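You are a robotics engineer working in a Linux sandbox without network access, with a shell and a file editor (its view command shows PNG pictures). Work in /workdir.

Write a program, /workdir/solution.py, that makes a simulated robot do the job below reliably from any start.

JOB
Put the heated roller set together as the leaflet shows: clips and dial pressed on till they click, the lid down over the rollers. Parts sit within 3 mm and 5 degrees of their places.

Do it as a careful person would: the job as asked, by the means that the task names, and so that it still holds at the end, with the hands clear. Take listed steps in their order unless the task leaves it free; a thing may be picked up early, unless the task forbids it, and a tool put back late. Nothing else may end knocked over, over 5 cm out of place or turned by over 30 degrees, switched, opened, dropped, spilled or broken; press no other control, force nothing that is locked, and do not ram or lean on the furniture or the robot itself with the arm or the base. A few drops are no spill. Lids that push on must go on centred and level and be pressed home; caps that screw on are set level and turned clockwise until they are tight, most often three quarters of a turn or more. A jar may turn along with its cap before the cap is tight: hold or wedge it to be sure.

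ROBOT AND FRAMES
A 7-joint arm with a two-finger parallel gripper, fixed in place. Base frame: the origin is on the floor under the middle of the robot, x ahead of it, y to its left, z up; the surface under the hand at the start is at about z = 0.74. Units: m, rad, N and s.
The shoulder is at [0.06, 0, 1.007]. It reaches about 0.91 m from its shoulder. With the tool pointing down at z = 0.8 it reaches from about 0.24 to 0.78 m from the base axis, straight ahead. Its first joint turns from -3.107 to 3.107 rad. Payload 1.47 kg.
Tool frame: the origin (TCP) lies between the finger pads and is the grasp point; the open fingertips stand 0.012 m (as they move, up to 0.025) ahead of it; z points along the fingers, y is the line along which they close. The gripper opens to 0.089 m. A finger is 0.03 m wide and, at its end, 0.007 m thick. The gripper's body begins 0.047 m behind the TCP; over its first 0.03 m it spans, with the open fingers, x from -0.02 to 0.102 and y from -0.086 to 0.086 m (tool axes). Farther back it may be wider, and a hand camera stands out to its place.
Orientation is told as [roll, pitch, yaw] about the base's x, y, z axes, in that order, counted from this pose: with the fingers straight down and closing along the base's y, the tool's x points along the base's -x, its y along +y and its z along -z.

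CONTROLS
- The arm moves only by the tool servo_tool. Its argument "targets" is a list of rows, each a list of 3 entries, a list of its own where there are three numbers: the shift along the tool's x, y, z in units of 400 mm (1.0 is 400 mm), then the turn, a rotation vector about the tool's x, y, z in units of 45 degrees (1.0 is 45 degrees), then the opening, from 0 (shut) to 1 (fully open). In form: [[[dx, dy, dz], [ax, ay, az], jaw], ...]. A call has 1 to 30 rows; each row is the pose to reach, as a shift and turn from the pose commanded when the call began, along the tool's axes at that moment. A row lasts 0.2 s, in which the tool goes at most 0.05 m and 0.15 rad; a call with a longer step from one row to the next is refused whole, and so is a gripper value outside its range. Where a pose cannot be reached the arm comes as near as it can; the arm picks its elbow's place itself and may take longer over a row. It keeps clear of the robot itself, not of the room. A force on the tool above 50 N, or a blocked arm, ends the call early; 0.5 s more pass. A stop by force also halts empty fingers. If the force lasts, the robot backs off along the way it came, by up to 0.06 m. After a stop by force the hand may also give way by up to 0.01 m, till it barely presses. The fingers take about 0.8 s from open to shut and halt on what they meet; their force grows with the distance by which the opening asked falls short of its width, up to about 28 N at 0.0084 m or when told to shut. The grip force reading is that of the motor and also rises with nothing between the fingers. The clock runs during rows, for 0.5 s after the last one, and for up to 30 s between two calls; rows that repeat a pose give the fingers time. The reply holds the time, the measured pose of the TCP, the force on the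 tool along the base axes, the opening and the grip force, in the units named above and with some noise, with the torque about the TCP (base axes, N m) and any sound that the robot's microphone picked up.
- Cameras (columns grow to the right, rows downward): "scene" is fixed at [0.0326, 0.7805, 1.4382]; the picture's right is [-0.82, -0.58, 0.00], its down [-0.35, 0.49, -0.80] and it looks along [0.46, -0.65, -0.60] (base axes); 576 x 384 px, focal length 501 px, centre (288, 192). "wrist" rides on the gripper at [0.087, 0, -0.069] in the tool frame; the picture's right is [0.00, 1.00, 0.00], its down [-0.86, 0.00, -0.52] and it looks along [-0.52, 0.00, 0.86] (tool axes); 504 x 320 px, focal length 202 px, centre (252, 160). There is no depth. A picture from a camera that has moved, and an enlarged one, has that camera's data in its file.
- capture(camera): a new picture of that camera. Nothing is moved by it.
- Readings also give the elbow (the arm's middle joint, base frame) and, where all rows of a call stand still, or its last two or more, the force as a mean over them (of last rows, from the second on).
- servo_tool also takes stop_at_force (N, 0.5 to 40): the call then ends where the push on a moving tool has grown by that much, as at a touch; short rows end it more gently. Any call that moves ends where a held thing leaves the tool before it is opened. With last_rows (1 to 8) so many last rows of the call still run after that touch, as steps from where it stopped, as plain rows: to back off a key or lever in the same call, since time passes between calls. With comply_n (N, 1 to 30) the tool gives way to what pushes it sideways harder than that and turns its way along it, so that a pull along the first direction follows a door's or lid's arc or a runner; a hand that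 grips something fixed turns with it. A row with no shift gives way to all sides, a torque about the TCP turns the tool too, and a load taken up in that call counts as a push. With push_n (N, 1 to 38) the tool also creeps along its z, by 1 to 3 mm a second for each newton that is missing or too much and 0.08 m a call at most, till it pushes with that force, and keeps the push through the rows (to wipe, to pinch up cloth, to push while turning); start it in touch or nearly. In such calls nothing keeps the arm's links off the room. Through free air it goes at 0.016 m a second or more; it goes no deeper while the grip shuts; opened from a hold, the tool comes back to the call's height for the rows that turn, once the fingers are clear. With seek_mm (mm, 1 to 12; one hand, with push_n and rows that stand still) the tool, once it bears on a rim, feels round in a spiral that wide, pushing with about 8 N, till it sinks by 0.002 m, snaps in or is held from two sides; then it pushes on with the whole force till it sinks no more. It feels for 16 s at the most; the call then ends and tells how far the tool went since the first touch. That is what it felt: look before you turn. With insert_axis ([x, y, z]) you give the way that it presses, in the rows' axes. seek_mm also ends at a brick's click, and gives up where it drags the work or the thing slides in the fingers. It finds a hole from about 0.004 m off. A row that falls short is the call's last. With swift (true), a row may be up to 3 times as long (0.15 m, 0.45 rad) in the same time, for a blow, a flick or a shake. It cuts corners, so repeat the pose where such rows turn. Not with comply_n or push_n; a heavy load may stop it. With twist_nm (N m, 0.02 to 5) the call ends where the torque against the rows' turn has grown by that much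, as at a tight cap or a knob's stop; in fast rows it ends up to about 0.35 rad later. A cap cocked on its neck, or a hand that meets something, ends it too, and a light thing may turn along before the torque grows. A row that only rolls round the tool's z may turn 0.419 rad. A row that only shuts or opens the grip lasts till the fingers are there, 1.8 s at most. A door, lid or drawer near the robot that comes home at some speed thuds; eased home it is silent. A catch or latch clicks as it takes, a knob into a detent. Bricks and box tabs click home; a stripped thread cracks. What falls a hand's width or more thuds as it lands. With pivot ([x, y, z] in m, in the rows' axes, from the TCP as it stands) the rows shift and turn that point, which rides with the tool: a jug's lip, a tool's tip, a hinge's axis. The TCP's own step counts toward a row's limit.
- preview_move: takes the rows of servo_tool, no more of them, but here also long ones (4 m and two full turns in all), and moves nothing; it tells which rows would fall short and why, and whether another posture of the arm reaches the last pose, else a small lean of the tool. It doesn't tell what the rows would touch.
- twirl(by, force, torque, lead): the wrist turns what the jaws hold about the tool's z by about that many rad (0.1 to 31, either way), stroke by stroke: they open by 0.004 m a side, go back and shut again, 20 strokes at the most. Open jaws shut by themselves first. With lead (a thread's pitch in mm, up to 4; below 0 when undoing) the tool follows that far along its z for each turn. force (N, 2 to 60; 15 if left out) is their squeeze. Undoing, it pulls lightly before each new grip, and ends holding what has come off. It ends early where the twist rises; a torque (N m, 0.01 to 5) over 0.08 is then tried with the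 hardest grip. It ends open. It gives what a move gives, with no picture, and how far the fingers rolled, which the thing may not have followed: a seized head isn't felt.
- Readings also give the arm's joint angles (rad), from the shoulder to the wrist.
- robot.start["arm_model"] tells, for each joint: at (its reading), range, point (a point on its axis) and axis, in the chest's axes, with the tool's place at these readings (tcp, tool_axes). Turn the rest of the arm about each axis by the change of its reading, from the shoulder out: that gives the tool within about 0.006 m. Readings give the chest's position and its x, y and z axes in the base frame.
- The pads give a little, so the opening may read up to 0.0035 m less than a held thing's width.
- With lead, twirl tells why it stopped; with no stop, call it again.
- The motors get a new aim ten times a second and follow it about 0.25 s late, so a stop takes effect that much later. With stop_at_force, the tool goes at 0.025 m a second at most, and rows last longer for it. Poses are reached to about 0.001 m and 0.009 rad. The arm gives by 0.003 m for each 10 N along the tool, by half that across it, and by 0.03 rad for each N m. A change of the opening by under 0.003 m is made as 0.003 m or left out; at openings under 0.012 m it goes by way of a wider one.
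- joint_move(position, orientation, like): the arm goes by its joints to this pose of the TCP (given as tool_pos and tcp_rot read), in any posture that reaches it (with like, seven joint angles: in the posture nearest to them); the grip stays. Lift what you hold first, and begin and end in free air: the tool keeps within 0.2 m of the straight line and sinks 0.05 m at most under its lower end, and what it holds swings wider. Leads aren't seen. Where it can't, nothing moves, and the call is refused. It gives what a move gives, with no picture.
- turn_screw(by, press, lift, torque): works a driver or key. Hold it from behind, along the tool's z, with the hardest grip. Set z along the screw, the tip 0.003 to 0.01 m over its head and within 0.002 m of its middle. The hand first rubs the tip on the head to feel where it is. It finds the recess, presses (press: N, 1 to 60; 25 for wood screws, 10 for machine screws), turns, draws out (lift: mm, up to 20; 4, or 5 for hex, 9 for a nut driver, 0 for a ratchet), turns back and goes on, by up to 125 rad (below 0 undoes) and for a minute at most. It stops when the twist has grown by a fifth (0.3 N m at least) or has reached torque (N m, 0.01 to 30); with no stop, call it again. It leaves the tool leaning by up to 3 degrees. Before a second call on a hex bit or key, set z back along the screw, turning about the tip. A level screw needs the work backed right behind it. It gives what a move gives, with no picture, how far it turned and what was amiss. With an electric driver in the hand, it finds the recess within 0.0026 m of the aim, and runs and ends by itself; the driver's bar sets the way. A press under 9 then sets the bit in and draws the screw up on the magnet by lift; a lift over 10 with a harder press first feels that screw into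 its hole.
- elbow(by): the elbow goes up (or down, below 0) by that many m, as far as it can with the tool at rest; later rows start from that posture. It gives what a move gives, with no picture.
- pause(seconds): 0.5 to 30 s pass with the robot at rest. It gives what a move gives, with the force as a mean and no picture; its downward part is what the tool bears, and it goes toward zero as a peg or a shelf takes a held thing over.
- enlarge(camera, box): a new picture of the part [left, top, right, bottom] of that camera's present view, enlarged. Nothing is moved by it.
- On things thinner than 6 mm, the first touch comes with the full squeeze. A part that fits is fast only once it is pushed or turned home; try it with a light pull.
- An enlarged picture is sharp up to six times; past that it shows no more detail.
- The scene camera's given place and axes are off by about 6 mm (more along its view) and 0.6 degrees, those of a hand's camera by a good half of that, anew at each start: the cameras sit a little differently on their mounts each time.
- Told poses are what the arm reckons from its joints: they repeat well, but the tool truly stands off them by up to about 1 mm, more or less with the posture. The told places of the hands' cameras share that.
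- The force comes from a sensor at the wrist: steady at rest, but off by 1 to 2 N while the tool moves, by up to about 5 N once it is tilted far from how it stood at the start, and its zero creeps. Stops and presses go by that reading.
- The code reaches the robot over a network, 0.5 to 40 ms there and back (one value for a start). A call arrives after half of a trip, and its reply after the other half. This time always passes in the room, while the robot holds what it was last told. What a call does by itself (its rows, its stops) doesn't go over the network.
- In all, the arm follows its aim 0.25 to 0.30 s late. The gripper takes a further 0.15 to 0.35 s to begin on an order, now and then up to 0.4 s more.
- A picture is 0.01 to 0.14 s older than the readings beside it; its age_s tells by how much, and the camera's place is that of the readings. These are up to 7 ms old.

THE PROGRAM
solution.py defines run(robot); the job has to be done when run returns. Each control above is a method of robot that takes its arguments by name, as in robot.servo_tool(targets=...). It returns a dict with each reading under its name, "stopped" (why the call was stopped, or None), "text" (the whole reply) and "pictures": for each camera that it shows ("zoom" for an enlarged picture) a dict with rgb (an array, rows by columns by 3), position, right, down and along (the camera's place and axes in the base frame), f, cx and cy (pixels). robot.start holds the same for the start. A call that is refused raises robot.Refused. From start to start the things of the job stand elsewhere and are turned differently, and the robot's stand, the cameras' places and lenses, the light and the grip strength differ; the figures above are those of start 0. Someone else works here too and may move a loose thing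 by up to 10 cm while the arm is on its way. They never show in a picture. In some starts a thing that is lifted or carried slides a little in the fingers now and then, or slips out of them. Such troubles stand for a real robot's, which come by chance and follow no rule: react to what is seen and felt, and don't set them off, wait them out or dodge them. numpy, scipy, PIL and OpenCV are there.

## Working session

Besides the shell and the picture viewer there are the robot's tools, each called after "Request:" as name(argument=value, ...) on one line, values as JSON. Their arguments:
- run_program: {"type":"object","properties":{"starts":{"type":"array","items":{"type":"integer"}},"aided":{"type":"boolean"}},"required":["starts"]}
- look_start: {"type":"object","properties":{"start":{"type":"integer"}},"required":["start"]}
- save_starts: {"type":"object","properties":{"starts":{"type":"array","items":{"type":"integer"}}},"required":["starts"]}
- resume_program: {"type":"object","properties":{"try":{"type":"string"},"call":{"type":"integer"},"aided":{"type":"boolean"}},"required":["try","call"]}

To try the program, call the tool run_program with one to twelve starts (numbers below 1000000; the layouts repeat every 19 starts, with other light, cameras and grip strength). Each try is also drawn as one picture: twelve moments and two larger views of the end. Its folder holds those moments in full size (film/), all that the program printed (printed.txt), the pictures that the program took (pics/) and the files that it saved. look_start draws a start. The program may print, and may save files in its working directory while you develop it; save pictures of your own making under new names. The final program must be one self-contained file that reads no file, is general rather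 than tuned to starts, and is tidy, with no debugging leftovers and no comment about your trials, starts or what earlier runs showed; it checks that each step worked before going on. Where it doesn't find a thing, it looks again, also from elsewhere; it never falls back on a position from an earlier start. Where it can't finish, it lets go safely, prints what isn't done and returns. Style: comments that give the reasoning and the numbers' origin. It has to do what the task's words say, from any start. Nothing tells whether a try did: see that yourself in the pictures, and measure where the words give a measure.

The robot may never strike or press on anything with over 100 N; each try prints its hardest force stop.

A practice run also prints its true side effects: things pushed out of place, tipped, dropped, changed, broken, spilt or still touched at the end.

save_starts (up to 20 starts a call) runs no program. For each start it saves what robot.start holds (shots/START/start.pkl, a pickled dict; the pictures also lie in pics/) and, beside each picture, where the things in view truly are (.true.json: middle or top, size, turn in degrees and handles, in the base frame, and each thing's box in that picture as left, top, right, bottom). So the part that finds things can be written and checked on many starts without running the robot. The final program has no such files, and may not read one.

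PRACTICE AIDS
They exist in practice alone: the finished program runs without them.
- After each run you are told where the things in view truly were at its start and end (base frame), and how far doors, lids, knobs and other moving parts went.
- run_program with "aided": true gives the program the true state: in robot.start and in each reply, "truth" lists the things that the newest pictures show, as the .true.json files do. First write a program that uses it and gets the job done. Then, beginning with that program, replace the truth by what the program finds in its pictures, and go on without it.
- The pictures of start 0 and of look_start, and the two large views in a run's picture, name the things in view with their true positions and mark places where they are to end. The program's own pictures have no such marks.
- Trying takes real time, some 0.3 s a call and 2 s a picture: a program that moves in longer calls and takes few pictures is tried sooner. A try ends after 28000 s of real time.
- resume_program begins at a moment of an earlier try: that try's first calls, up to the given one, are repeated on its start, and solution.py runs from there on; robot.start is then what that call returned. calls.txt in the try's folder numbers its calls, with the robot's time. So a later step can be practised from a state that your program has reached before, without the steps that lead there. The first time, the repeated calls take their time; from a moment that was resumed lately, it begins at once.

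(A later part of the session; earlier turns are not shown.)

```bash
cd /workdir; cat src/50_find.py
```

```text
# ---------------------------------------------------------------- finding things

WORKSPACE = ((0.22, -0.72), (0.98, 0.68))       # all that the arm can reach of the table, and a rim


def find_warmer(views, table, kind):
    """The warmer is a light plate in a dark frame: slide that pattern over the table, at every yaw."""
    step = 0.004
    grid = level_grid(*WORKSPACE, step, table + DECK + 0.004)
    total, count = np.zeros(grid.shape[:2], np.float32), np.zeros(grid.shape[:2], np.float32)
    for view in views:
        grey = np.log(cv2.blur(view.smooth.max(-1), (3, 3)) + 10)
        pixels = view.project(grid)
        seen = view.sees(pixels)
        total += seen * np.clip(sample(grey, pixels) - np.median(grey[view.open]), -0.7, 0.15)
        count += seen
    plan = np.pad(total / np.maximum(count, 1), 45)
    local = level_grid((-0.18, -0.18), (0.181, 0.181), step, 0.01)
    found = []
    for yaw in rad(np.arange(0, 360, 4)):
        points = local @ yawed(yaw)
        plate = box_distance(points, *PLATE_BOX) < -0.003
        frame = (box_distance(points, *BODY) < 0) & (box_distance(points, *PLATE_BOX) > 0)
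        pattern = (plate / plate.sum() - frame / frame.sum()).astype(np.float32)
        score = cv2.matchTemplate(plan, pattern, cv2.TM_CCORR)
        at = np.unravel_index(score.argmax(), score.shape)
        found.append((score[at], Pose((*grid[at][:2], table), yawed(yaw))))
    score, pose = max(found, key=lambda f: f[0])
    warmer = fit(Thing(kind, pose), views, (0.01, 0.01, 0.001, 1e-4, 1e-4, 0.1), (0.008, 0.005, 0.003, 0.002))
    return warmer if score > 0.25 and warmer.quality > 0.3 else None


def plate_white(views, warmer):
    """The plate's colour, which is white in truth: it tells the cast of the light and the camera."""
    points = warmer(level_grid((-0.1, -0.01), (0.1, 0.01), 0.004, PLATE).reshape(-1, 3))
    return np.median(np.vstack([sample(v.chroma, v.project(points))[v.sees(v.project(points))] for v in views]), axis=0)


def find_dots(view, warmer):
    """Centres of the white dots round the spindle, as (index, pixel) pairs; the guess may be 24 mm off."""
    step = 0.0002
    grid = level_grid(SPINDLE - 0.045, SPINDLE + 0.045, step, DOTS[0, 2])
    pixels = view.project(warmer.pose(grid))
    plan = cv2.GaussianBlur(sample(view.smooth.mean(-1), pixels), (0, 0), 1.5)
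    relief = cv2.morphologyEx(plan, cv2.MORPH_TOPHAT, cv2.getStructuringElement(cv2.MORPH_ELLIPSE, (21, 21)))
    relief *= grow(~view.sees(pixels), 10) == 0
    cells = np.round((DOTS - grid[0, 0])[:, :2] / step).astype(int)
    at_dots = np.array([relief[i - 120:i + 121, j - 120:j + 121] for i, j in cells])
    score = np.sqrt(at_dots).sum(0) + 3 * np.sqrt(np.sort(at_dots, 0)[2])       # many faint ones beat one glint
    shift = np.array(np.unravel_index(score.argmax(), score.shape)) - 120
    pairs = []
    for k, (i, j) in enumerate(cells + shift):
        window = np.s_[i - 11:i + 12, j - 11:j + 12]
        weight = np.maximum(relief[window] - 0.5 * relief[window].max(), 0)
        if relief[window].max() > 25 and weight.sum() - weight[1:-1, 1:-1].sum() < 0.02 * weight.sum():
            pairs.append((k, np.tensordot(weight, pixels[window], 2) / weight.sum()))
    return pairs if len(pairs) >= 4 else []


def dot_poses(arm, warmer, count=7):
    """Tool poses for looking at the dots, each chosen for what it adds to the knowledge of the camera's mount."""
    spindle = warmer.pose(SPINDLE)
    bearing = np.arctan2(spindle[1], spindle[0])
    options = []
    for twist, lean, x, y, distance in itertools.product(range(-120, 121, 40), (0, 15, 30, 45), (-0.8, 0, 0.8),
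                                                         (-0.55, -0.1), (0.22, 0.27, 0.33)):
        R = tool_axes(bearing, rad(lean)) @ yawed(rad(twist))
        ray = unit(np.array([x, y, 1]))
        tool = Pose(spindle - R @ CAMERA(ray * distance), R)
        camera, hand = tool @ CAMERA, hand_at(tool, 0.02)
        steep = (camera.R @ ray)[2] < -np.cos(rad(36))          # flatter, and the posts hide the dots
        free = hand[:, 2].min() > arm.table + HEADROOM and hand[:, 0].max() < warmer.pose.p[0] + 0.17
        if steep and free and arm.kin.reaches(tool):
            # How a shift and a turn of the camera, and a shift of the dots, change where it sees them.
            J = np.hstack([np.eye(3), np.cross(ray * distance, np.eye(3)), camera.R.T])
            options.append((tool, J.T @ (np.eye(3) - 0.8 * np.outer(ray, ray)) @ J / 0.0004 ** 2))
    known, chosen = np.diag(1 / np.repeat((0.004, 0.007, 0.01), 3) ** 2), []
    while options and len(chosen) < count:
        tool, gain = options.pop(int(np.argmax([np.linalg.slogdet(known + gain)[1] for _, gain in options])))
        q = arm.kin.solve(tool)
        if q is not None:
            known = known + gain
            chosen.append((q[6], tool))
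    return [tool for _, tool in sorted(chosen, key=lambda c: c[0])]


def calibrate(sightings, warmer):
    """The camera's true mount and the warmer's pose that fit the dots in all views, and the worst view's miss in m."""
    def unpack(x):
        return Pose(x[:3], turn(x[3:6])), Pose(warmer.pose.p + x[6:9], yawed(warmer.pose.yaw + x[9]))

    def misses(x):
        mount, pose = unpack(x)
        for view, pairs in sightings:
            d = (view.told @ mount).local(pose(DOTS[[k for k, _ in pairs]]))
            yield d[:, :2] - (np.array([p for _, p in pairs]) - view.centre) / view.f * d[:, 2:]

    def weighed(x):
        """The dots of a view share the arm's error of some 0.4 mm; the mount is told to 4 mm and 0.007 rad."""
        rows = [np.r_[m.mean(0) / 0.0004, (m - m.mean(0)).ravel() / 0.00015] for m in misses(x)]
        return np.concatenate(rows + [x[:3] / 0.004, x[3:6] / 0.007])

    x = least_squares(weighed, np.zeros(10), x_scale=0.001, loss="soft_l1", f_scale=2).x
    return *unpack(x), max(np.linalg.norm(m.mean(0)) for m in misses(x))


class Ground:
    """Where the table is bare, and how high a thing stands. Wood is yellower than boards, leaflet or floor: red
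    less blue is 0.2 to 0.5 on it, as the light falls, and some 0.2 less on a board beside it."""
    STEP = 0.004

    def __init__(self, views, white, table):
        self.grid = level_grid(*WORKSPACE, self.STEP, table)
        yellow = []
        for view in views:
            pixels = view.project(self.grid + BOARD * UP)
            red, blue = np.moveaxis(sample(cv2.blur(view.chroma, (3, 3)), pixels) - white, -1, 0)
            yellow.append(np.ma.array(red - blue, mask=~view.sees(pixels) | (red + 0.6 * blue > 0.11)))
        yellow, outside = np.ma.array(yellow).max(0).filled(0), 1       # the most: tall things hide wood from some views
        for half in BOARD_HALVES:
            outside = np.minimum(outside, self.board(np.where(outside > 0.004, yellow, 1), half))
        self.bare = (yellow > 0.19) & (outside > 0)
        self.floors = table + BOARD * (outside < 0)
        self.tops = np.where(np.abs(outside + 0.002) < 0.006, table + BOARD + RIM, self.floors)
        self.ends = self.grid[0, self.bare.sum(0) > 15, 1][[0, -1]]

    def board(self, yellow, half):
        """Find the rectangle with a step in colour along its sides and no wood in it; return each cell's distance
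        from it. On a log scale the step counts as much in the shade as in the light."""
        local = level_grid((-0.22, -0.22), (0.221, 0.221), self.STEP, 0)
        plan = np.pad(np.log(np.clip(yellow, 0.1, 0.5), dtype=np.float32), len(local) // 2, "edge")
        box, found = ((-half[0], -half[1], -1), (*half, 1)), []
        for yaw in rad(np.arange(-30, 31)):
            across = box_distance(local @ yawed(yaw), *box) / 0.005
            step, inside = across * np.exp(-across ** 2), across < 0
            pattern = step / np.abs(step).sum() - 0.15 * inside / inside.sum()
            score = cv2.matchTemplate(plan, pattern.astype(np.float32), cv2.TM_CCORR)
            at = np.unravel_index(score.argmax(), score.shape)
            found.append((score[at], Pose(self.grid[at], yawed(yaw))))
        return box_distance(max(found, key=lambda f: f[0])[1].local(self.grid), *box)

    def cells(self, points):
        cells = np.round((points[..., :2] - WORKSPACE[0]) / self.STEP).astype(int)
        return tuple(np.clip(cells[..., k], 0, self.bare.shape[k] - 1) for k in (0, 1))

    def floor(self, points):
        return self.floors[self.cells(points)]

    def top(self, points):
        return self.tops[self.cells(points)]

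    def heap(self, points):
        """Something that is no part fills these points, which lie 8 mm apart: the hand is to keep over it."""
        heights = np.zeros_like(self.tops)
        np.maximum.at(heights, self.cells(points), points[:, 2] + 0.008)
        self.tops = np.maximum(self.tops, cv2.dilate(heights, np.ones((5, 5))))


def peaks(score, grid, apart, count):
    """The grid points of the highest scores, some way apart."""
    score = score.copy()
    for _ in range(count):
        at = np.unravel_index(score.argmax(), score.shape)
        yield score[at], grid[at]
        score[np.linalg.norm(grid - grid[at], axis=-1) < apart] = -np.inf


def find_lid(views, floors):
    """The knob is a spot darker than all round it, which all views put at one place; the edges tell the yaw."""
    step = 0.003
    radius = np.linalg.norm(level_grid((-0.033, -0.033), (0.034, 0.034), step, 0), axis=-1)

    def edginess(lid):
        outlines = [(view, *visible_outline(lid, view)[1:]) for view in views]
        return sum(np.minimum(edge_strength(view, pixels, normals, np.arange(-8, 9) / 2).max(1), 4).sum()
                   for view, pixels, normals in outlines if len(pixels))

    found = []
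    for floor in floors:
        grid = level_grid(*WORKSPACE, step, floor + 0.091)
        darkness = np.full(grid.shape[:2], np.inf)
        for view in views:
            pixels = view.project(grid)
            grey = cv2.blur(sample(np.log(view.smooth.max(-1) + 10), pixels), (4, 4))
            around = cv2.erode(grey, (np.abs(radius - 0.030) < 0.002).astype(np.uint8))
            darkness = np.where(grow(~view.sees(pixels), 0.038 / step), darkness, np.minimum(darkness, around - grey))
        darkness = cv2.GaussianBlur(np.where(np.isfinite(darkness), np.maximum(darkness, 0), 0), (0, 0), 0.006 / step)
        for _, knob in peaks(darkness, grid, 0.04, 4):
            guess = max((Thing(LID, Pose(knob - 0.091 * UP, yawed(a))) for a in rad(np.arange(0, 180, 3))), key=edginess)
            for shift in itertools.product((-0.005, 0.005), (-0.005, 0.005), (0,)):     # a glint may shift the spot
                found.append(fit(Thing(LID, guess.pose.shifted(shift)), views, (0.01, 0.01, 0.005, 0.03, 0.03, 0.1),
                                 (0.012, 0.008, 0.004, 0.002, 0.0015)))
    lid = max(found, key=lambda thing: thing.quality)
    return lid if lid.quality > 0.35 else None


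def point_dial(dial, views):
    """Turn the dial about its axis till its pointer lies on the reddest radius; that redness is returned too."""
    angles = rad(np.arange(0, 360, 2))
    radii = np.array([[yawed(a) @ (0, r, DIAL.height) for r in np.linspace(0.004, 0.010, 7)] for a in angles])
    total, count = np.zeros(len(angles)), np.zeros(len(angles))
    for view in views:
        pixels = view.project(dial.pose(radii))
        total += (sample(view.chroma[..., 0], pixels) * view.sees(pixels)).sum(1)
        count += view.sees(pixels).sum(1)
    red = total / np.maximum(count, 1)
    return Thing(DIAL, dial.pose @ Pose(R=yawed(angles[red.argmax()])), dial.quality), red.max() - np.median(red)


def find_dial(views, white, floors):
    """The pointer is a short, dark red stroke on white; the dial's middle lies 7 mm from it, toward one end."""
    guesses = []
    for view in views:
        green = view.smooth[..., 1]
        around = cv2.morphologyEx(green, cv2.MORPH_CLOSE, np.ones((7, 7)))
        strokes = blobs((green < 0.88 * around) & (around > np.median(green[view.open])) & view.open)
        for pixels, floor in itertools.product([p for p in strokes if 5 <= len(p) <= 100], floors):
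            points = view.onto(pixels, floor + DIAL.height)
            middle = points.mean(0)
            _, sizes, axes = np.linalg.svd((points - middle) / np.sqrt(len(points)), full_matrices=False)
            beside = sample(view.chroma, view.project(middle + 0.004 * np.outer((-1, 1), axes[1])))
            red = view.chroma[pixels[:, 1], pixels[:, 0], 0].mean() - beside[:, 0].mean()
            if 0.0014 < sizes[0] < 0.004 and sizes[1] < 0.0013 and np.abs(beside - white).max() < 0.12 and red > 0.05:
                guesses += [Thing(DIAL, Pose(middle - 0.007 * way - DIAL.height * UP, yawed(np.arctan2(-way[0], way[1]))))
                            for way in (axes[0], -axes[0])]
    found = [point_dial(fit(guess, views, (0.004, 0.004, 0.003, 0.05, 0.05, 0.1), (0.003, 0.002, 0.0015, 0.001)), views)
             for guess in guesses]
    return max((dial for dial, red in found if red > 0.05 and dial.quality > 0.42), key=lambda d: d.quality, default=None)


def find_roller(view, white, roller):
    """A roller seen from straight above, at most some millimetres from its supposed place; or None."""
    masks = [colour_masks(view, white)[roller.kind.colour]]
    seen = fit(roller, [view], (0.004, 0.004, 1e-4, 1e-4, 1e-4, 1e-4), (0.005, 0.003, 0.001, 0.0005, 0.0003), masks=masks)
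    return seen if seen.quality > 0.55 and sample(masks[0] * 1.0, view.project(seen.pose(seen.kind.crown))).mean() > 0.5 else None


def find_gap(view, white, clip):
    """From straight above, the colour reaches about 1.7 mm farther out where a clip is round the roller than in
    its gap; the edges of the two lips then give the angle to within a degree. Returns by what angle the gap is
    turned from the clip's supposed pose, or None for a bare roller."""
    def polar(image, angles, radii):
        rays = np.c_[np.sin(angles), -np.cos(angles), np.zeros(len(angles))]
        return sample(image, view.project(clip.pose(rays[:, None] * (clip.kind.radius + radii[:, None]) + clip.kind.height * UP)))

    angles, step = rad(np.arange(-180, 180, 1.0)), 0.0001
    tint = polar(colour_masks(view, white)["tint"], angles, np.arange(-0.005, 0.003, step))
    reach, fits = step * np.clip((tint - 0.07) / 0.1, 0, 1).sum(1), []
    for angle in angles:
        wall = np.clip((np.abs(wrap(angles - angle)) - HALF_GAP) / rad(6), -0.5, 0.5)
        terms = np.c_[wall, np.ones(len(angles)), np.sin(angles), np.cos(angles)]      # the last two allow for centring
        weights = np.linalg.lstsq(terms, reach, rcond=None)[0]
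        if weights[0] > 0.0008:
            fits.append((np.abs(terms @ weights - reach).mean(), angle))
    if not fits:
        return None
    lips = []
    for side in (-1, 1):
        angles = min(fits)[1] + side * HALF_GAP + rad(np.arange(-8, 8.1, 0.25))
        profile = polar(view.smooth, angles, np.linspace(-0.0014, -0.0004, 5)).mean(1)
        lips.append(angles[2 + contrast(profile[4:] - profile[:-4]).argmax()])
    return wrap(np.mean(lips))


def attitudes(kind, step, rolls=range(0, 360, 30)):
    """The ways in which a part can rest, at yaws a step apart: poses over a floor at z = 0, its middle at x = y = 0.
    A clip lies as an arch (roll 0) or on its back (180), or in between if propped; the flange props a lying roller by 3 degrees."""
    roller, either_end = isinstance(kind, Roller), len(kind.twins) == 2
    ways = [(0, 0)] + [(93 if roller else 90, roll) for roll in rolls[:1 if roller else None]] + [(180, 0)] * (not either_end)
    for tilt, roll in ways:
        R = turn((rad(tilt), 0, 0)) @ yawed(rad(roll))
        middle = R @ (0, 0, kind.height / 2)
        resting = Pose((-middle[0], -middle[1], -(kind.corners @ R[2]).min()), R)
        span = 1 if roller and tilt in (0, 180) else 180 if either_end and tilt else 360
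        yield from (Pose(R=yawed(yaw)) @ resting for yaw in rad(np.arange(0, span, step)))


def rocks(part):
    """Whether it can rest at more than one roll about its own axis; a clip that lies on both its lips cannot."""
    return not part.stance and not (isinstance(part.kind, Clip) and part.pose.R[2, 1] > 0.8)


def leeway(part, shift, swing):
    """Spread and axes for fitting a part that rests on something: it may be shifted, swung and perhaps rolled,
    but it is hardly lifted or tilted."""
    if part.stance:
        return dict(spread=(shift, shift, shift / 2, 0.03, 0.03, swing))
    axis = part.pose.R[:, 2]
    side = unit(np.cross(UP, axis))
    return dict(spread=(shift, shift, shift / 2, 0.3 if rocks(part) else 0.03, 0.03, swing),
                axes=np.c_[axis, side, np.cross(axis, side)])


class PartSearch:
    """Explains the pink or purple pixels of some views, part by part."""

    def __init__(self, views, white, colour, known, floor):
        self.views, self.colour, self.floor = views, colour, floor
        self.masks, self.votes, self.taken = [], [], []
        for view in views:
            masks = colour_masks(view, white)
            own, other = masks[colour], masks["purple" if colour == "pink" else "pink"]
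            unsure = ~view.open | other
            for thing in known:
                if thing.kind is LID:           # tinted much like a pale clip
                    behind = grow(silhouette(thing, view), 3) > 0
                    own = own & ~(behind & (masks["tint"] < 0.33))
            self.masks.append(own)
            self.votes.append(np.where(own, 1, np.where(unsure, 0, -1)).astype(np.float32))
        for thing in known:
            if thing.kind.colour:
                self.explain(thing)

    def explain(self, thing):
        for view, votes in zip(self.views, self.votes):
            votes[(grow(silhouette(thing, view), 0.0015 * view.scale(thing.middle)) > 0) & (votes > 0)] = 0
        self.taken.append(thing)

    def matter(self, grid):
        """Where something unexplained of this colour is: some view says so, and none says otherwise."""
        votes = np.array([sample(votes, view.project(grid), cv2.INTER_NEAREST) for view, votes in zip(self.views, self.votes)])
        return (votes > 0).any(0) & (votes >= 0).all(0)

    def agreement(self, thing):
        """Share of the silhouette that has the colour, and share that no other part has explained yet."""
        votes = np.concatenate([v[silhouette(thing, view) > 0] for view, v in zip(self.views, self.votes)])
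        return (votes > 0).sum() / max((votes != 0).sum(), 1), (votes > 0).sum() / max(len(votes), 1)

    def guesses(self, spot, kinds):
        """The best pose near the spot for each way of resting: colour inside the silhouette, none just outside."""
        offsets = level_grid((-0.03, -0.03), (0.031, 0.031), 0.002, 0)
        centre, windows = spot + 0.02 * UP, []
        for view, votes in zip(self.views, self.votes):
            scale, middle = view.scale(centre), view.project(centre)
            if view.inside(middle, -0.02 * scale):
                half, more = int(0.05 * scale), int(0.05 * scale)
                corner = np.round(middle).astype(int) - half
                patch = sample(votes, np.dstack(np.meshgrid(*[np.arange(c - more, c + 2 * half + 1 + more) for c in corner])),
                               cv2.INTER_NEAREST)
                windows.append((view, scale, corner, np.array([2 * half + 1] * 2), patch,
                                view.project(centre + offsets) - middle + more))
        found = []
        for kind in kinds:
            for pose in attitudes(kind, 15):
                thing, score = Thing(kind, pose.shifted(spot)), np.zeros(offsets.shape[:2])
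                for view, scale, corner, size, patch, shifts in windows:
                    inside = silhouette(thing, view, corner, size)
                    pattern = (2.0 * inside - grow(inside, 0.003 * scale)).astype(np.float32)
                    score += sample(cv2.matchTemplate(patch, pattern, cv2.TM_CCORR), shifts) / scale ** 2
                at = np.unravel_index(score.argmax(), score.shape)
                found.append((score[at], Thing(kind, thing.pose.shifted(offsets[at]))))
        return [thing for _, thing in sorted(found, key=lambda f: -f[0])]

    def part_at(self, spot, kinds):
        tried, best, best_score = [], None, 0
        for guess in self.guesses(spot, kinds):
            if any(t.kind is guess.kind and np.linalg.norm(t.middle - guess.middle) < 0.008
                   and np.linalg.norm(turn_of(t.pose.R.T @ guess.pose.R)) < rad(25) for t in tried):
                continue
            tried.append(guess)
            thing = fit(guess, self.views, reaches=(0.006, 0.004, 0.003, 0.0015, 0.001), masks=self.masks,
                        **leeway(guess, 0.01, 0.3))
            coloured, fresh = self.agreement(thing)
            score = thing.quality * coloured ** 2
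            if coloured > 0.8 and fresh > 0.25 and thing.quality > 0.4 and score > best_score:
                best, best_score = thing, score
            if len(tried) == 6:
                break
        return best

    def run(self, kinds):
        """The parts, and points of whatever else has this colour (the cloth, mostly)."""
        step = 0.004
        grid = level_grid(*WORKSPACE, step, 0)
        grid[..., 2] = self.floor(grid)
        parts, done = [], np.zeros(grid.shape[:2], bool)
        for _ in range(30):
            matter = self.matter(grid + 0.012 * UP) | self.matter(grid + 0.024 * UP)
            depth = cv2.distanceTransform(matter.astype(np.uint8), cv2.DIST_L2, 5) * step
            bulk = grow(depth > 0.045, 0.075 / step) > 0      # far wider than any huddle of parts
            dense = cv2.GaussianBlur(matter.astype(np.float32), (0, 0), 0.008 / step) * (~bulk & ~done)
            at = np.unravel_index(dense.argmax(), dense.shape)
            if dense[at] < 0.33:
                break
            part = self.part_at(grid[at], kinds)
            if part:
                parts.append(part)
                self.explain(part)
            else:
                done |= np.linalg.norm(grid - grid[at], axis=-1) < 0.03
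        solid = cv2.morphologyEx(matter.astype(np.uint8), cv2.MORPH_OPEN, np.ones((3, 3))) > 0
        rest = grid[::2, ::2][solid[::2, ::2]]
        rest = np.vstack([rest + z * UP for z in np.arange(0.006, 0.08, 0.008)])
        return parts, rest[self.matter(rest)]
```

```bash
cd /workdir; cat src/60_scene.py src/70_plan.py
```

```text
# ---------------------------------------------------------------- what stands where

# Places of the camera (x, y) 0.4 m over the table, and the tool's lean: with the fingers all but shut, the first
# set shows most of the table twice. The second is for things that the first does not find.
SURVEYS = ([(0.46, 0.32, 30), (0.68, 0.32, 25), (0.68, 0, 25), (0.68, -0.32, 25), (0.46, -0.32, 30), (0.46, 0, 30)],
           [(0.40, -0.16, 15), (0.58, -0.44, 30), (0.74, -0.16, 32), (0.74, 0.16, 32), (0.58, 0.44, 30), (0.40, 0.16, 15)])
COLOURS = {"pink": (SMALL_CLIP, SMALL_ROLLER), "purple": (LARGE_CLIP, LARGE_ROLLER)}


class Scene:
    """The table as last seen, kept up to date as parts are moved."""

    def __init__(self, arm, eye):
        self.arm, self.eye = arm, eye
        self.filled = []                        # seats that have their parts
        self.loose = []
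        self.warmer = self.white = self.ground = None
        self.calibrated = False
        self.far = 0                            # the greatest x at which a thing has been seen

    def assembly(self):
        return Warmer([Thing(seat.kind, seat.pose) for seat in self.filled if seat.kind is not LID])

    def seated(self):
        return [Thing(seat.kind, self.warmer @ seat.pose) for seat in self.filled]

    def on_warmer(self, part):
        return box_distance(self.warmer.local(part.middle) * (1, 1, 0), *BODY) <= 0

    def stock(self):
        """By name, how many more parts are known, seated or loose, than the set has."""
        count = collections.Counter(part.kind.name for part in self.loose + self.seated())
        count.subtract(seat.kind.name for step in STEPS for seat in step)
        return count

    def missing(self):
        return -self.stock()

    def surplus(self):
        return +self.stock()

    def add(self, part):
        self.loose.append(part)
        self.arm.headroom = max(self.arm.headroom, part.corners()[:, 2].max() + 0.015 - self.arm.table)

    def floor(self, points):
        """The height at which a part would rest."""
        level = self.warmer.local(points) * (1, 1, 0)
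        return np.select([box_distance(level, *box) <= 0 for box in (PLATE_BOX, BODY)],
                         [self.arm.table + PLATE, self.arm.table + DECK], self.ground.floor(points))

    def view_from(self, x, y, height, lean=30):
        """A picture with the camera at this place over the table and the fingers all but shut."""
        R = tool_axes(0, rad(lean))
        self.arm.travel(self.arm.kin.drawn_in(Pose((x, y, self.arm.table + height) - R @ CAMERA.p, R)), jaw=0.014)
        return self.eye.doubled()

    def locate_warmer(self):
        """Measure it as a whole, which gives its yaw best: pressing parts on may have shifted it."""
        view = self.view_from(*self.warmer.p[:2] - (0.03, 0), 0.3)
        seen = fit(Thing(self.assembly(), self.warmer), [view], (0.004, 0.004, 0.0005, 1e-4, 1e-4, 0.03), (0.005, 0.003, 0.002, 0.001))
        if seen.quality < 0.45:
            raise Trouble("the warmer is not where it was")
        self.warmer = seen.pose

    def survey(self):
        """Look over the whole table; if something is missing, onto the rollers and from further places too."""
        views, before = [], self.loose
        for places in SURVEYS:
            views += [self.view_from(x, y, 0.4, lean) for x, y, lean in places]
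            warmer = find_warmer(views, self.arm.table, self.assembly())
            if warmer is None:
                continue
            if not self.calibrated:
                warmer = self.calibrate(warmer)
                for view in views:
                    view.remount(self.eye.mount)
            self.warmer = warmer.pose
            self.take_stock(views)
            self.search_posts()
            if not self.missing():
                break
        if warmer is None:
            raise Trouble("the warmer is not to be seen")
        for part, old in itertools.product(self.loose, before):     # what is known of a clip's ends stays known
            if old.kind.name == part.kind.name and np.linalg.norm(old.middle - part.middle) < 0.006 and old.kind is not part.kind:
                part.pose = max((part.pose @ twin for twin in part.kind.twins), key=lambda pose: pose.R[:, 2] @ old.pose.R[:, 2])
                part.kind = old.kind

    def calibrate(self, warmer):
        """The camera sits a little off its told place: measure that on the dots, and the table's height with it."""
        sightings = []
        for tool in dot_poses(self.arm, warmer):
            self.arm.travel(tool)
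            view = self.eye.close(cube(warmer.pose(SPINDLE), (0.038, 0.038, 0)))
            sightings.append((view, find_dots(view, warmer)))
        good = [sighting for sighting in sightings if sighting[1]]
        if len(good) < 5 or not sightings[-1][1]:
            raise Trouble("the warmer's dots are not where they were")
        mount, pose, miss = calibrate(good, warmer)
        if miss > 0.0015:                       # more than the arm's error explains
            raise Trouble("the warmer did not keep still")
        self.eye.mount, self.arm.table, self.calibrated = mount, pose.p[2], True
        return Thing(warmer.kind, pose)

    def take_stock(self, views):
        self.white = plate_white(views, self.warmer)
        self.ground = Ground(views, self.white, self.arm.table)
        self.loose = []
        wanted, floors = self.missing(), self.arm.table + np.array([0, BOARD, DECK])
        found = [find_lid(views, floors[1:]) if LID.name in wanted else None,
                 find_dial(views, self.white, floors) if DIAL.name in wanted else None]
        for part in filter(None, found):
            self.add(part)
        for colour, kinds in COLOURS.items():
            parts, rest = PartSearch(views, self.white, colour, self.loose + self.seated(), self.floor).run(kinds)
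            for part in parts:
                self.add(part)
            self.ground.heap(rest)
        things = self.loose + [Thing(BARE_WARMER, self.warmer)]
        self.far = max([self.far] + [thing.corners()[:, 0].max() for thing in things])

    def look_down_on(self, seat):
        """A close view from straight over a seat, between the open fingers."""
        pose = self.warmer @ seat.pose
        R = tool_axes(np.arctan2(pose.p[1], pose.p[0]), LOOK_DOWN)
        self.arm.travel(self.arm.hover(Pose(pose.p - R @ (CAMERA @ self.eye.mount).p, R)), jaw=FULL_OPENING)
        return self.eye.close(cube(pose((0, 0, seat.kind.height)), (0.03, 0.03, 0)))

    def inspect_post(self, seat):
        """Look down on a clip's seat. Returns the clip that is on the roller there, if any; what is not there
        no longer counts as seated."""
        under = ROLLER_SEATS[CLIP_SEATS.index(seat)]
        view, angle = self.look_down_on(seat), None
        if roller := find_roller(view, self.white, Thing(under.kind, self.warmer @ under.pose)):
            clip = Thing(seat.kind, roller.pose.raised(FLANGE))
            angle = find_gap(view, self.white, clip)
        self.filled = [s for s in self.filled if (s is not under or roller) and (s is not seat or angle is not None)]
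        return None if angle is None else Thing(seat.kind, clip.pose @ Pose(R=yawed(angle)))

    def search_posts(self):
        """A clip that sits loosely on a roller hardly shows from afar, nor does a roller that is gone."""
        for under, seat in zip(ROLLER_SEATS, CLIP_SEATS):
            if under in self.filled and any(seat.kind.name[:5] in name for name in self.missing() + self.surplus()):
                clip = self.inspect_post(seat)
                if clip and seat not in self.filled:
                    self.loose = [part for part in self.loose if np.linalg.norm(part.middle - clip.middle) > 0.012] + [clip]

    def clearance(self, points, spare):
        """How near the points come to what must not be touched, and to the loose parts. The part that is being
        handled, and a roller under it, stand at the point spare and do not count."""
        x, y, z = points.T
        # The leaflet stands 0.03 m or more behind all else and leans back by 30 degrees; walls may stand at the
        # table's ends. A floor can be neared more closely than things, as its height is known best.
        fixed = min((self.far + 0.025 + 0.5 * (z - self.arm.table) - x).min(), y.min() - self.ground.ends[0],
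                    self.ground.ends[1] - y.max(), (z - self.ground.top(points)).min() + 0.003)
        low = points[z < self.arm.table + self.arm.headroom]

        def nearest(things):
            gaps = [0.01]
            for thing in things:
                middle = thing.middle
                if np.hypot(*(middle - spare)[:2]) > 0.008:
                    near = low[np.hypot(low[:, 0] - middle[0], low[:, 1] - middle[1]) < thing.kind.extent + 0.01]
                    gaps += [thing.distance(near).min()] if len(near) else []
            return min(gaps)

        on_warmer = self.warmer.local(low)
        on_warmer = on_warmer[np.hypot(on_warmer[:, 0], on_warmer[:, 1]) < 0.19]
        return min(fixed, BARE_WARMER.distance(on_warmer).min(initial=1), nearest(self.seated())), nearest(self.loose)

    def free_spots(self):
        """Roomy places on the bare table, near the robot, where a part can be stood to take it anew."""
        grid = self.ground.grid
        room = cv2.distanceTransform(np.pad(self.ground.bare, 1).astype(np.uint8), cv2.DIST_L2, 5)[1:-1, 1:-1] * Ground.STEP
        for thing in self.loose + [Thing(BARE_WARMER, self.warmer)]:
            room = np.minimum(room, thing.distance(grid + 0.015 * UP))
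        reach = np.hypot(grid[..., 0], grid[..., 1])            # at 0.5 m the hand can lean both ways
        handy = np.minimum(room, 0.09) - 0.3 * np.abs(reach - 0.5) - 0.1 * np.abs(grid[..., 1] + 0.1)
        return [spot for score, spot in peaks(np.where(room > 0.045, handy, -np.inf), grid, 0.12, 3) if np.isfinite(score)]


# ---------------------------------------------------------------- choosing grasps

Grasp = collections.namedtuple("Grasp", "tool width cost")          # tool: its pose in the part's frame
Goal = collections.namedtuple("Goal", "pose seat cost")             # without a seat: a stop on the table
Move = collections.namedtuple("Move", "cost part grasp opening goal release")
ROOM = ((0.004, 0), (0.0015, 0), (0.001, 0.006))                    # gap kept round the hand; how far loose parts may be brushed
BALL = unit(skin(((-1, -1, -1), (1, 1, 1)), 0.5))                   # directions all round


def pinch(frame, lean, width, depth, cost=0.0, most=0.007):
    """A grasp that closes along the frame's y, leans toward its x and has the pads' lowest edge depth under its
    origin. Leaning pads reach down with a corner, so that corner is brought nearer to the origin, by up to most."""
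    R = tool_axes(0, lean)
    x = np.clip(-PAD_HALF * lean / rad(45), -most, most)
    point = (0, 0, (PAD_HALF - abs(x)) * np.sin(abs(lean)) - depth)
    return Grasp(frame @ Pose(point - R @ (x, 0, fingertip(width)), R), width, cost)


def grasps(part):
    """Flat pads hold a round wall at any lean about the line along which they close."""
    kind = part.kind
    if part.stance:
        end = Pose() if part.stance > 0 else kind.over
        depth = min(0.024, kind.height - kind.wall[0] - 0.0035)     # the pads end 3.5 mm over what is below
        turns = [(a, 0) for a in range(0, 360, 15)]
        if isinstance(kind, Clip):              # the wall goes on for 39 degrees past its widest line
            turns = [(side + a, (a / 35) ** 4) for side in (0, 180) for a in (0, -15, 15, -28, 28, -38, 38)]
        for (a, cost), lean in itertools.product(turns, (0, 10, 20, 30, 40, 50, -15, -30, -40)):
            yield pinch(end @ Pose((0, 0, kind.height), yawed(rad(a + 90))), rad(lean), 2 * kind.radius, depth, cost)
        return
    axis = part.pose.R[:, 2]
    side = unit(np.cross(UP, axis))
    depth = min(0.012, part.middle[2] - part.corners()[:, 2].min() - 0.0025)
    walled = not isinstance(kind, Clip) or abs(side @ part.pose.R[:, 1]) < np.cos(HALF_GAP)     # on both sides
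    for way, (lift, cost) in itertools.product((1, -1), ((0, 0), (0.004, 1))):      # less deep, if the floor is uneven
        along = part.pose.inv() @ Pose(part.middle, np.c_[way * axis, way * side, np.cross(axis, side)])
        for lean, shift in itertools.product((0, 15, 25, 30, 35, 45, 50, 55, 60), (0, -0.007, 0.007)):
            for sign in (1, -1)[:1 + bool(lean)] if walled else ():
                yield pinch(along @ Pose((shift, 0, 0)), rad(sign * lean), 2 * kind.radius, depth - lift,
                            cost + 30 * abs(shift), 0.02)
        if isinstance(kind, Clip):              # by its two ends
            for lean in (0, 15, 30, 40, -15, -30):
                yield pinch(along @ Pose(R=yawed(rad(90))), rad(lean), kind.height, depth - lift, cost + 0.3)


class Planner:
    """Finds the next move: straight to a seat, or by way of the table where no one grasp serves both ends."""

    def __init__(self, scene):
        self.scene, self.kin = scene, scene.arm.kin
        self.failed = []                        # tool poses over places where it went wrong; others are tried first
        self.margin, self.brush = ROOM[-1]
        self.checked = {}                       # the same poses come up again and again in one search

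    def tiers(self):
        """Runs a search with less and less room round the hand, till the caller has what it needs."""
        for self.margin, self.brush in ROOM:
            self.checked = {}
            yield

    def strain(self, tools):
        """How awkward each of a stack of tool poses is: by its lean, the wrist's twist and the arm's stretch."""
        lean, wrist = np.arccos(np.minimum(-tools.R[:, 2, 2], 1)), self.kin.wrist(tools)
        twist = wrap(tools.yaw - np.arctan2(wrist[:, 1], wrist[:, 0]))
        stretch = np.maximum(0, np.abs(self.kin.stretch(tools) - 0.43) - 0.15)
        cost = 0.5 * ((lean / rad(45)) ** 2 + (twist / rad(120)) ** 4 + (stretch / 0.05) ** 2)
        for bad in self.failed:
            cost += 2 * (np.hypot(*(tools.p - bad.p).T[:2]) < 0.03) * ((tools.R * bad.R).sum((1, 2)) > 2.85)
        return np.where((lean < rad(66)) & self.kin.reaches(tools), cost, np.inf)

    def opening(self, tool, width, spare):
        key = tuple(np.r_[tool.p, tool.R.ravel(), width].round(4))
        if key not in self.checked:
            self.checked[key] = self.widest_opening(tool, width, spare)
        return self.checked[key]

    def widest_opening(self, tool, width, spare):
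        """The widest useful opening at which the hand has room in this pose, or None. The joints keep 0.1 rad
        more than they need, as the true pose will differ a little."""
        for opening in (width + 0.014, width + 0.007):
            fixed, loose = self.scene.clearance(hand_at(tool, opening), spare)
            if fixed > self.margin and loose > self.margin - self.brush:
                q = self.kin.solve(tool, 0.3)
                if q is None or self.kin.solve(self.scene.arm.hover(tool), 0.3) is None:
                    return None
                elbow, wrist = self.kin.forward(q)[1][[3, 5]]
                forearm = wrist + np.outer((0, 0.05, 0.10, 0.15), unit(elbow - wrist))[:, None] + 0.06 * BALL
                return opening if min(self.scene.clearance(forearm.reshape(-1, 3), spare)) > 0.005 else None
        return None

    def still_fits(self, part, tool, width):
        """Whether a planned grasp has any room left, now that the part has been measured."""
        fixed, loose = self.scene.clearance(hand_at(tool, width + 0.007), part.middle)
        return fixed > 0 and loose > -0.008 and self.kin.solve(tool) is not None

    def move(self, part, goals, held=None):
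        """The cheapest move of this part to one of the goals, or None; held is the grasp, if it has one already."""
        goals = [goal._replace(pose=goal.pose @ twin) for goal in goals for twin in part.kind.twins]
        ends, end_costs = stack([goal.pose for goal in goals]), [goal.cost for goal in goals]
        options = [held] if held else list(grasps(part))
        costs = [0] if held else self.strain(part.pose @ stack([g.tool for g in options])) + [g.cost for g in options]
        best = Move(np.inf, *[None] * 5)
        for cost, grasp in sorted(zip(costs, options), key=lambda option: option[0]):
            if cost >= best.cost:
                break
            totals = cost + self.strain(ends @ grasp.tool) + end_costs
            better = [k for k in np.argsort(totals)[:None if held else 10] if totals[k] < best.cost - 0.05]
            opening = better and (1 if held else self.opening(part.pose @ grasp.tool, grasp.width, part.middle))
            for k in better if opening else ():
                release = self.opening(goals[k].pose @ grasp.tool, grasp.width, Thing(part.kind, goals[k].pose).middle)
                if release:
                    tight = 0.3 * (opening < grasp.width + 0.01)
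                    best = min(best, Move(totals[k] + tight, part, grasp, opening, goals[k], release), key=lambda m: m.cost)
                    break
        return best if best.part else None

    def stops(self, kind, stance, onward):
        """Poses of that stance on the table from which the part can go on to one of the onward goals."""
        things = [Thing(kind, pose.shifted(spot)) for spot in self.scene.free_spots() for pose in attitudes(kind, 45, (0, 180))]
        moves = [self.move(thing, onward) for thing in things if thing.stance == stance and kind is not LID]
        return [Goal(move.part.pose, None, move.cost + 0.7) for move in moves if move]

    def next_move(self, parts, seats):
        """One grasp turns a part by a right angle at most, so the way back from a seat leads over a stop on its
        foot, one lying and one on its head. Each stop counts as much as an awkward pose. Room is better than none,
        and loose parts are brushed aside only when nothing else is left."""
        for _ in self.tiers():
            goals = {part.kind: [Goal(self.scene.warmer @ seat.pose, seat, 0) for seat in seats if seat.takes(part.kind)]
                     for part in parts}
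            moves = [self.move(part, goals[part.kind]) for part in parts]
            for count, stance in enumerate((1, 0, -1), 1):
                if any(move and move.cost < 1.5 * count for move in moves):
                    break
                stops = {kind: self.stops(kind, stance, onward) for kind, onward in goals.items()}
                goals = {kind: onward + stops[kind] for kind, onward in goals.items()}
                moves += [self.move(part, stops[part.kind]) for part in parts]
            if any(moves):
                return min(filter(None, moves), key=lambda move: move.cost)
        return None

    def parking(self, part, grasp):
        """A move to the table for a part that is in the fingers already, or back to where it was; or None.
        Laid down at any roll, a clip finds its rest by itself."""
        goals = [Goal(part.pose, None, 2)] * (part.kind is LID or not self.scene.on_warmer(part))
        for spot in self.scene.free_spots() * (part.kind is not LID):
            goals += [Goal(pose.shifted(spot), None, 2 * (pose.R[2, 2] < 0.9) + 2 * abs(pose.R[2, 0]))
                      for pose in attitudes(part.kind, 30, range(0, 360, 15))]
        for _ in self.tiers():
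            if move := self.move(part, goals, grasp):
                return move
        return None
```

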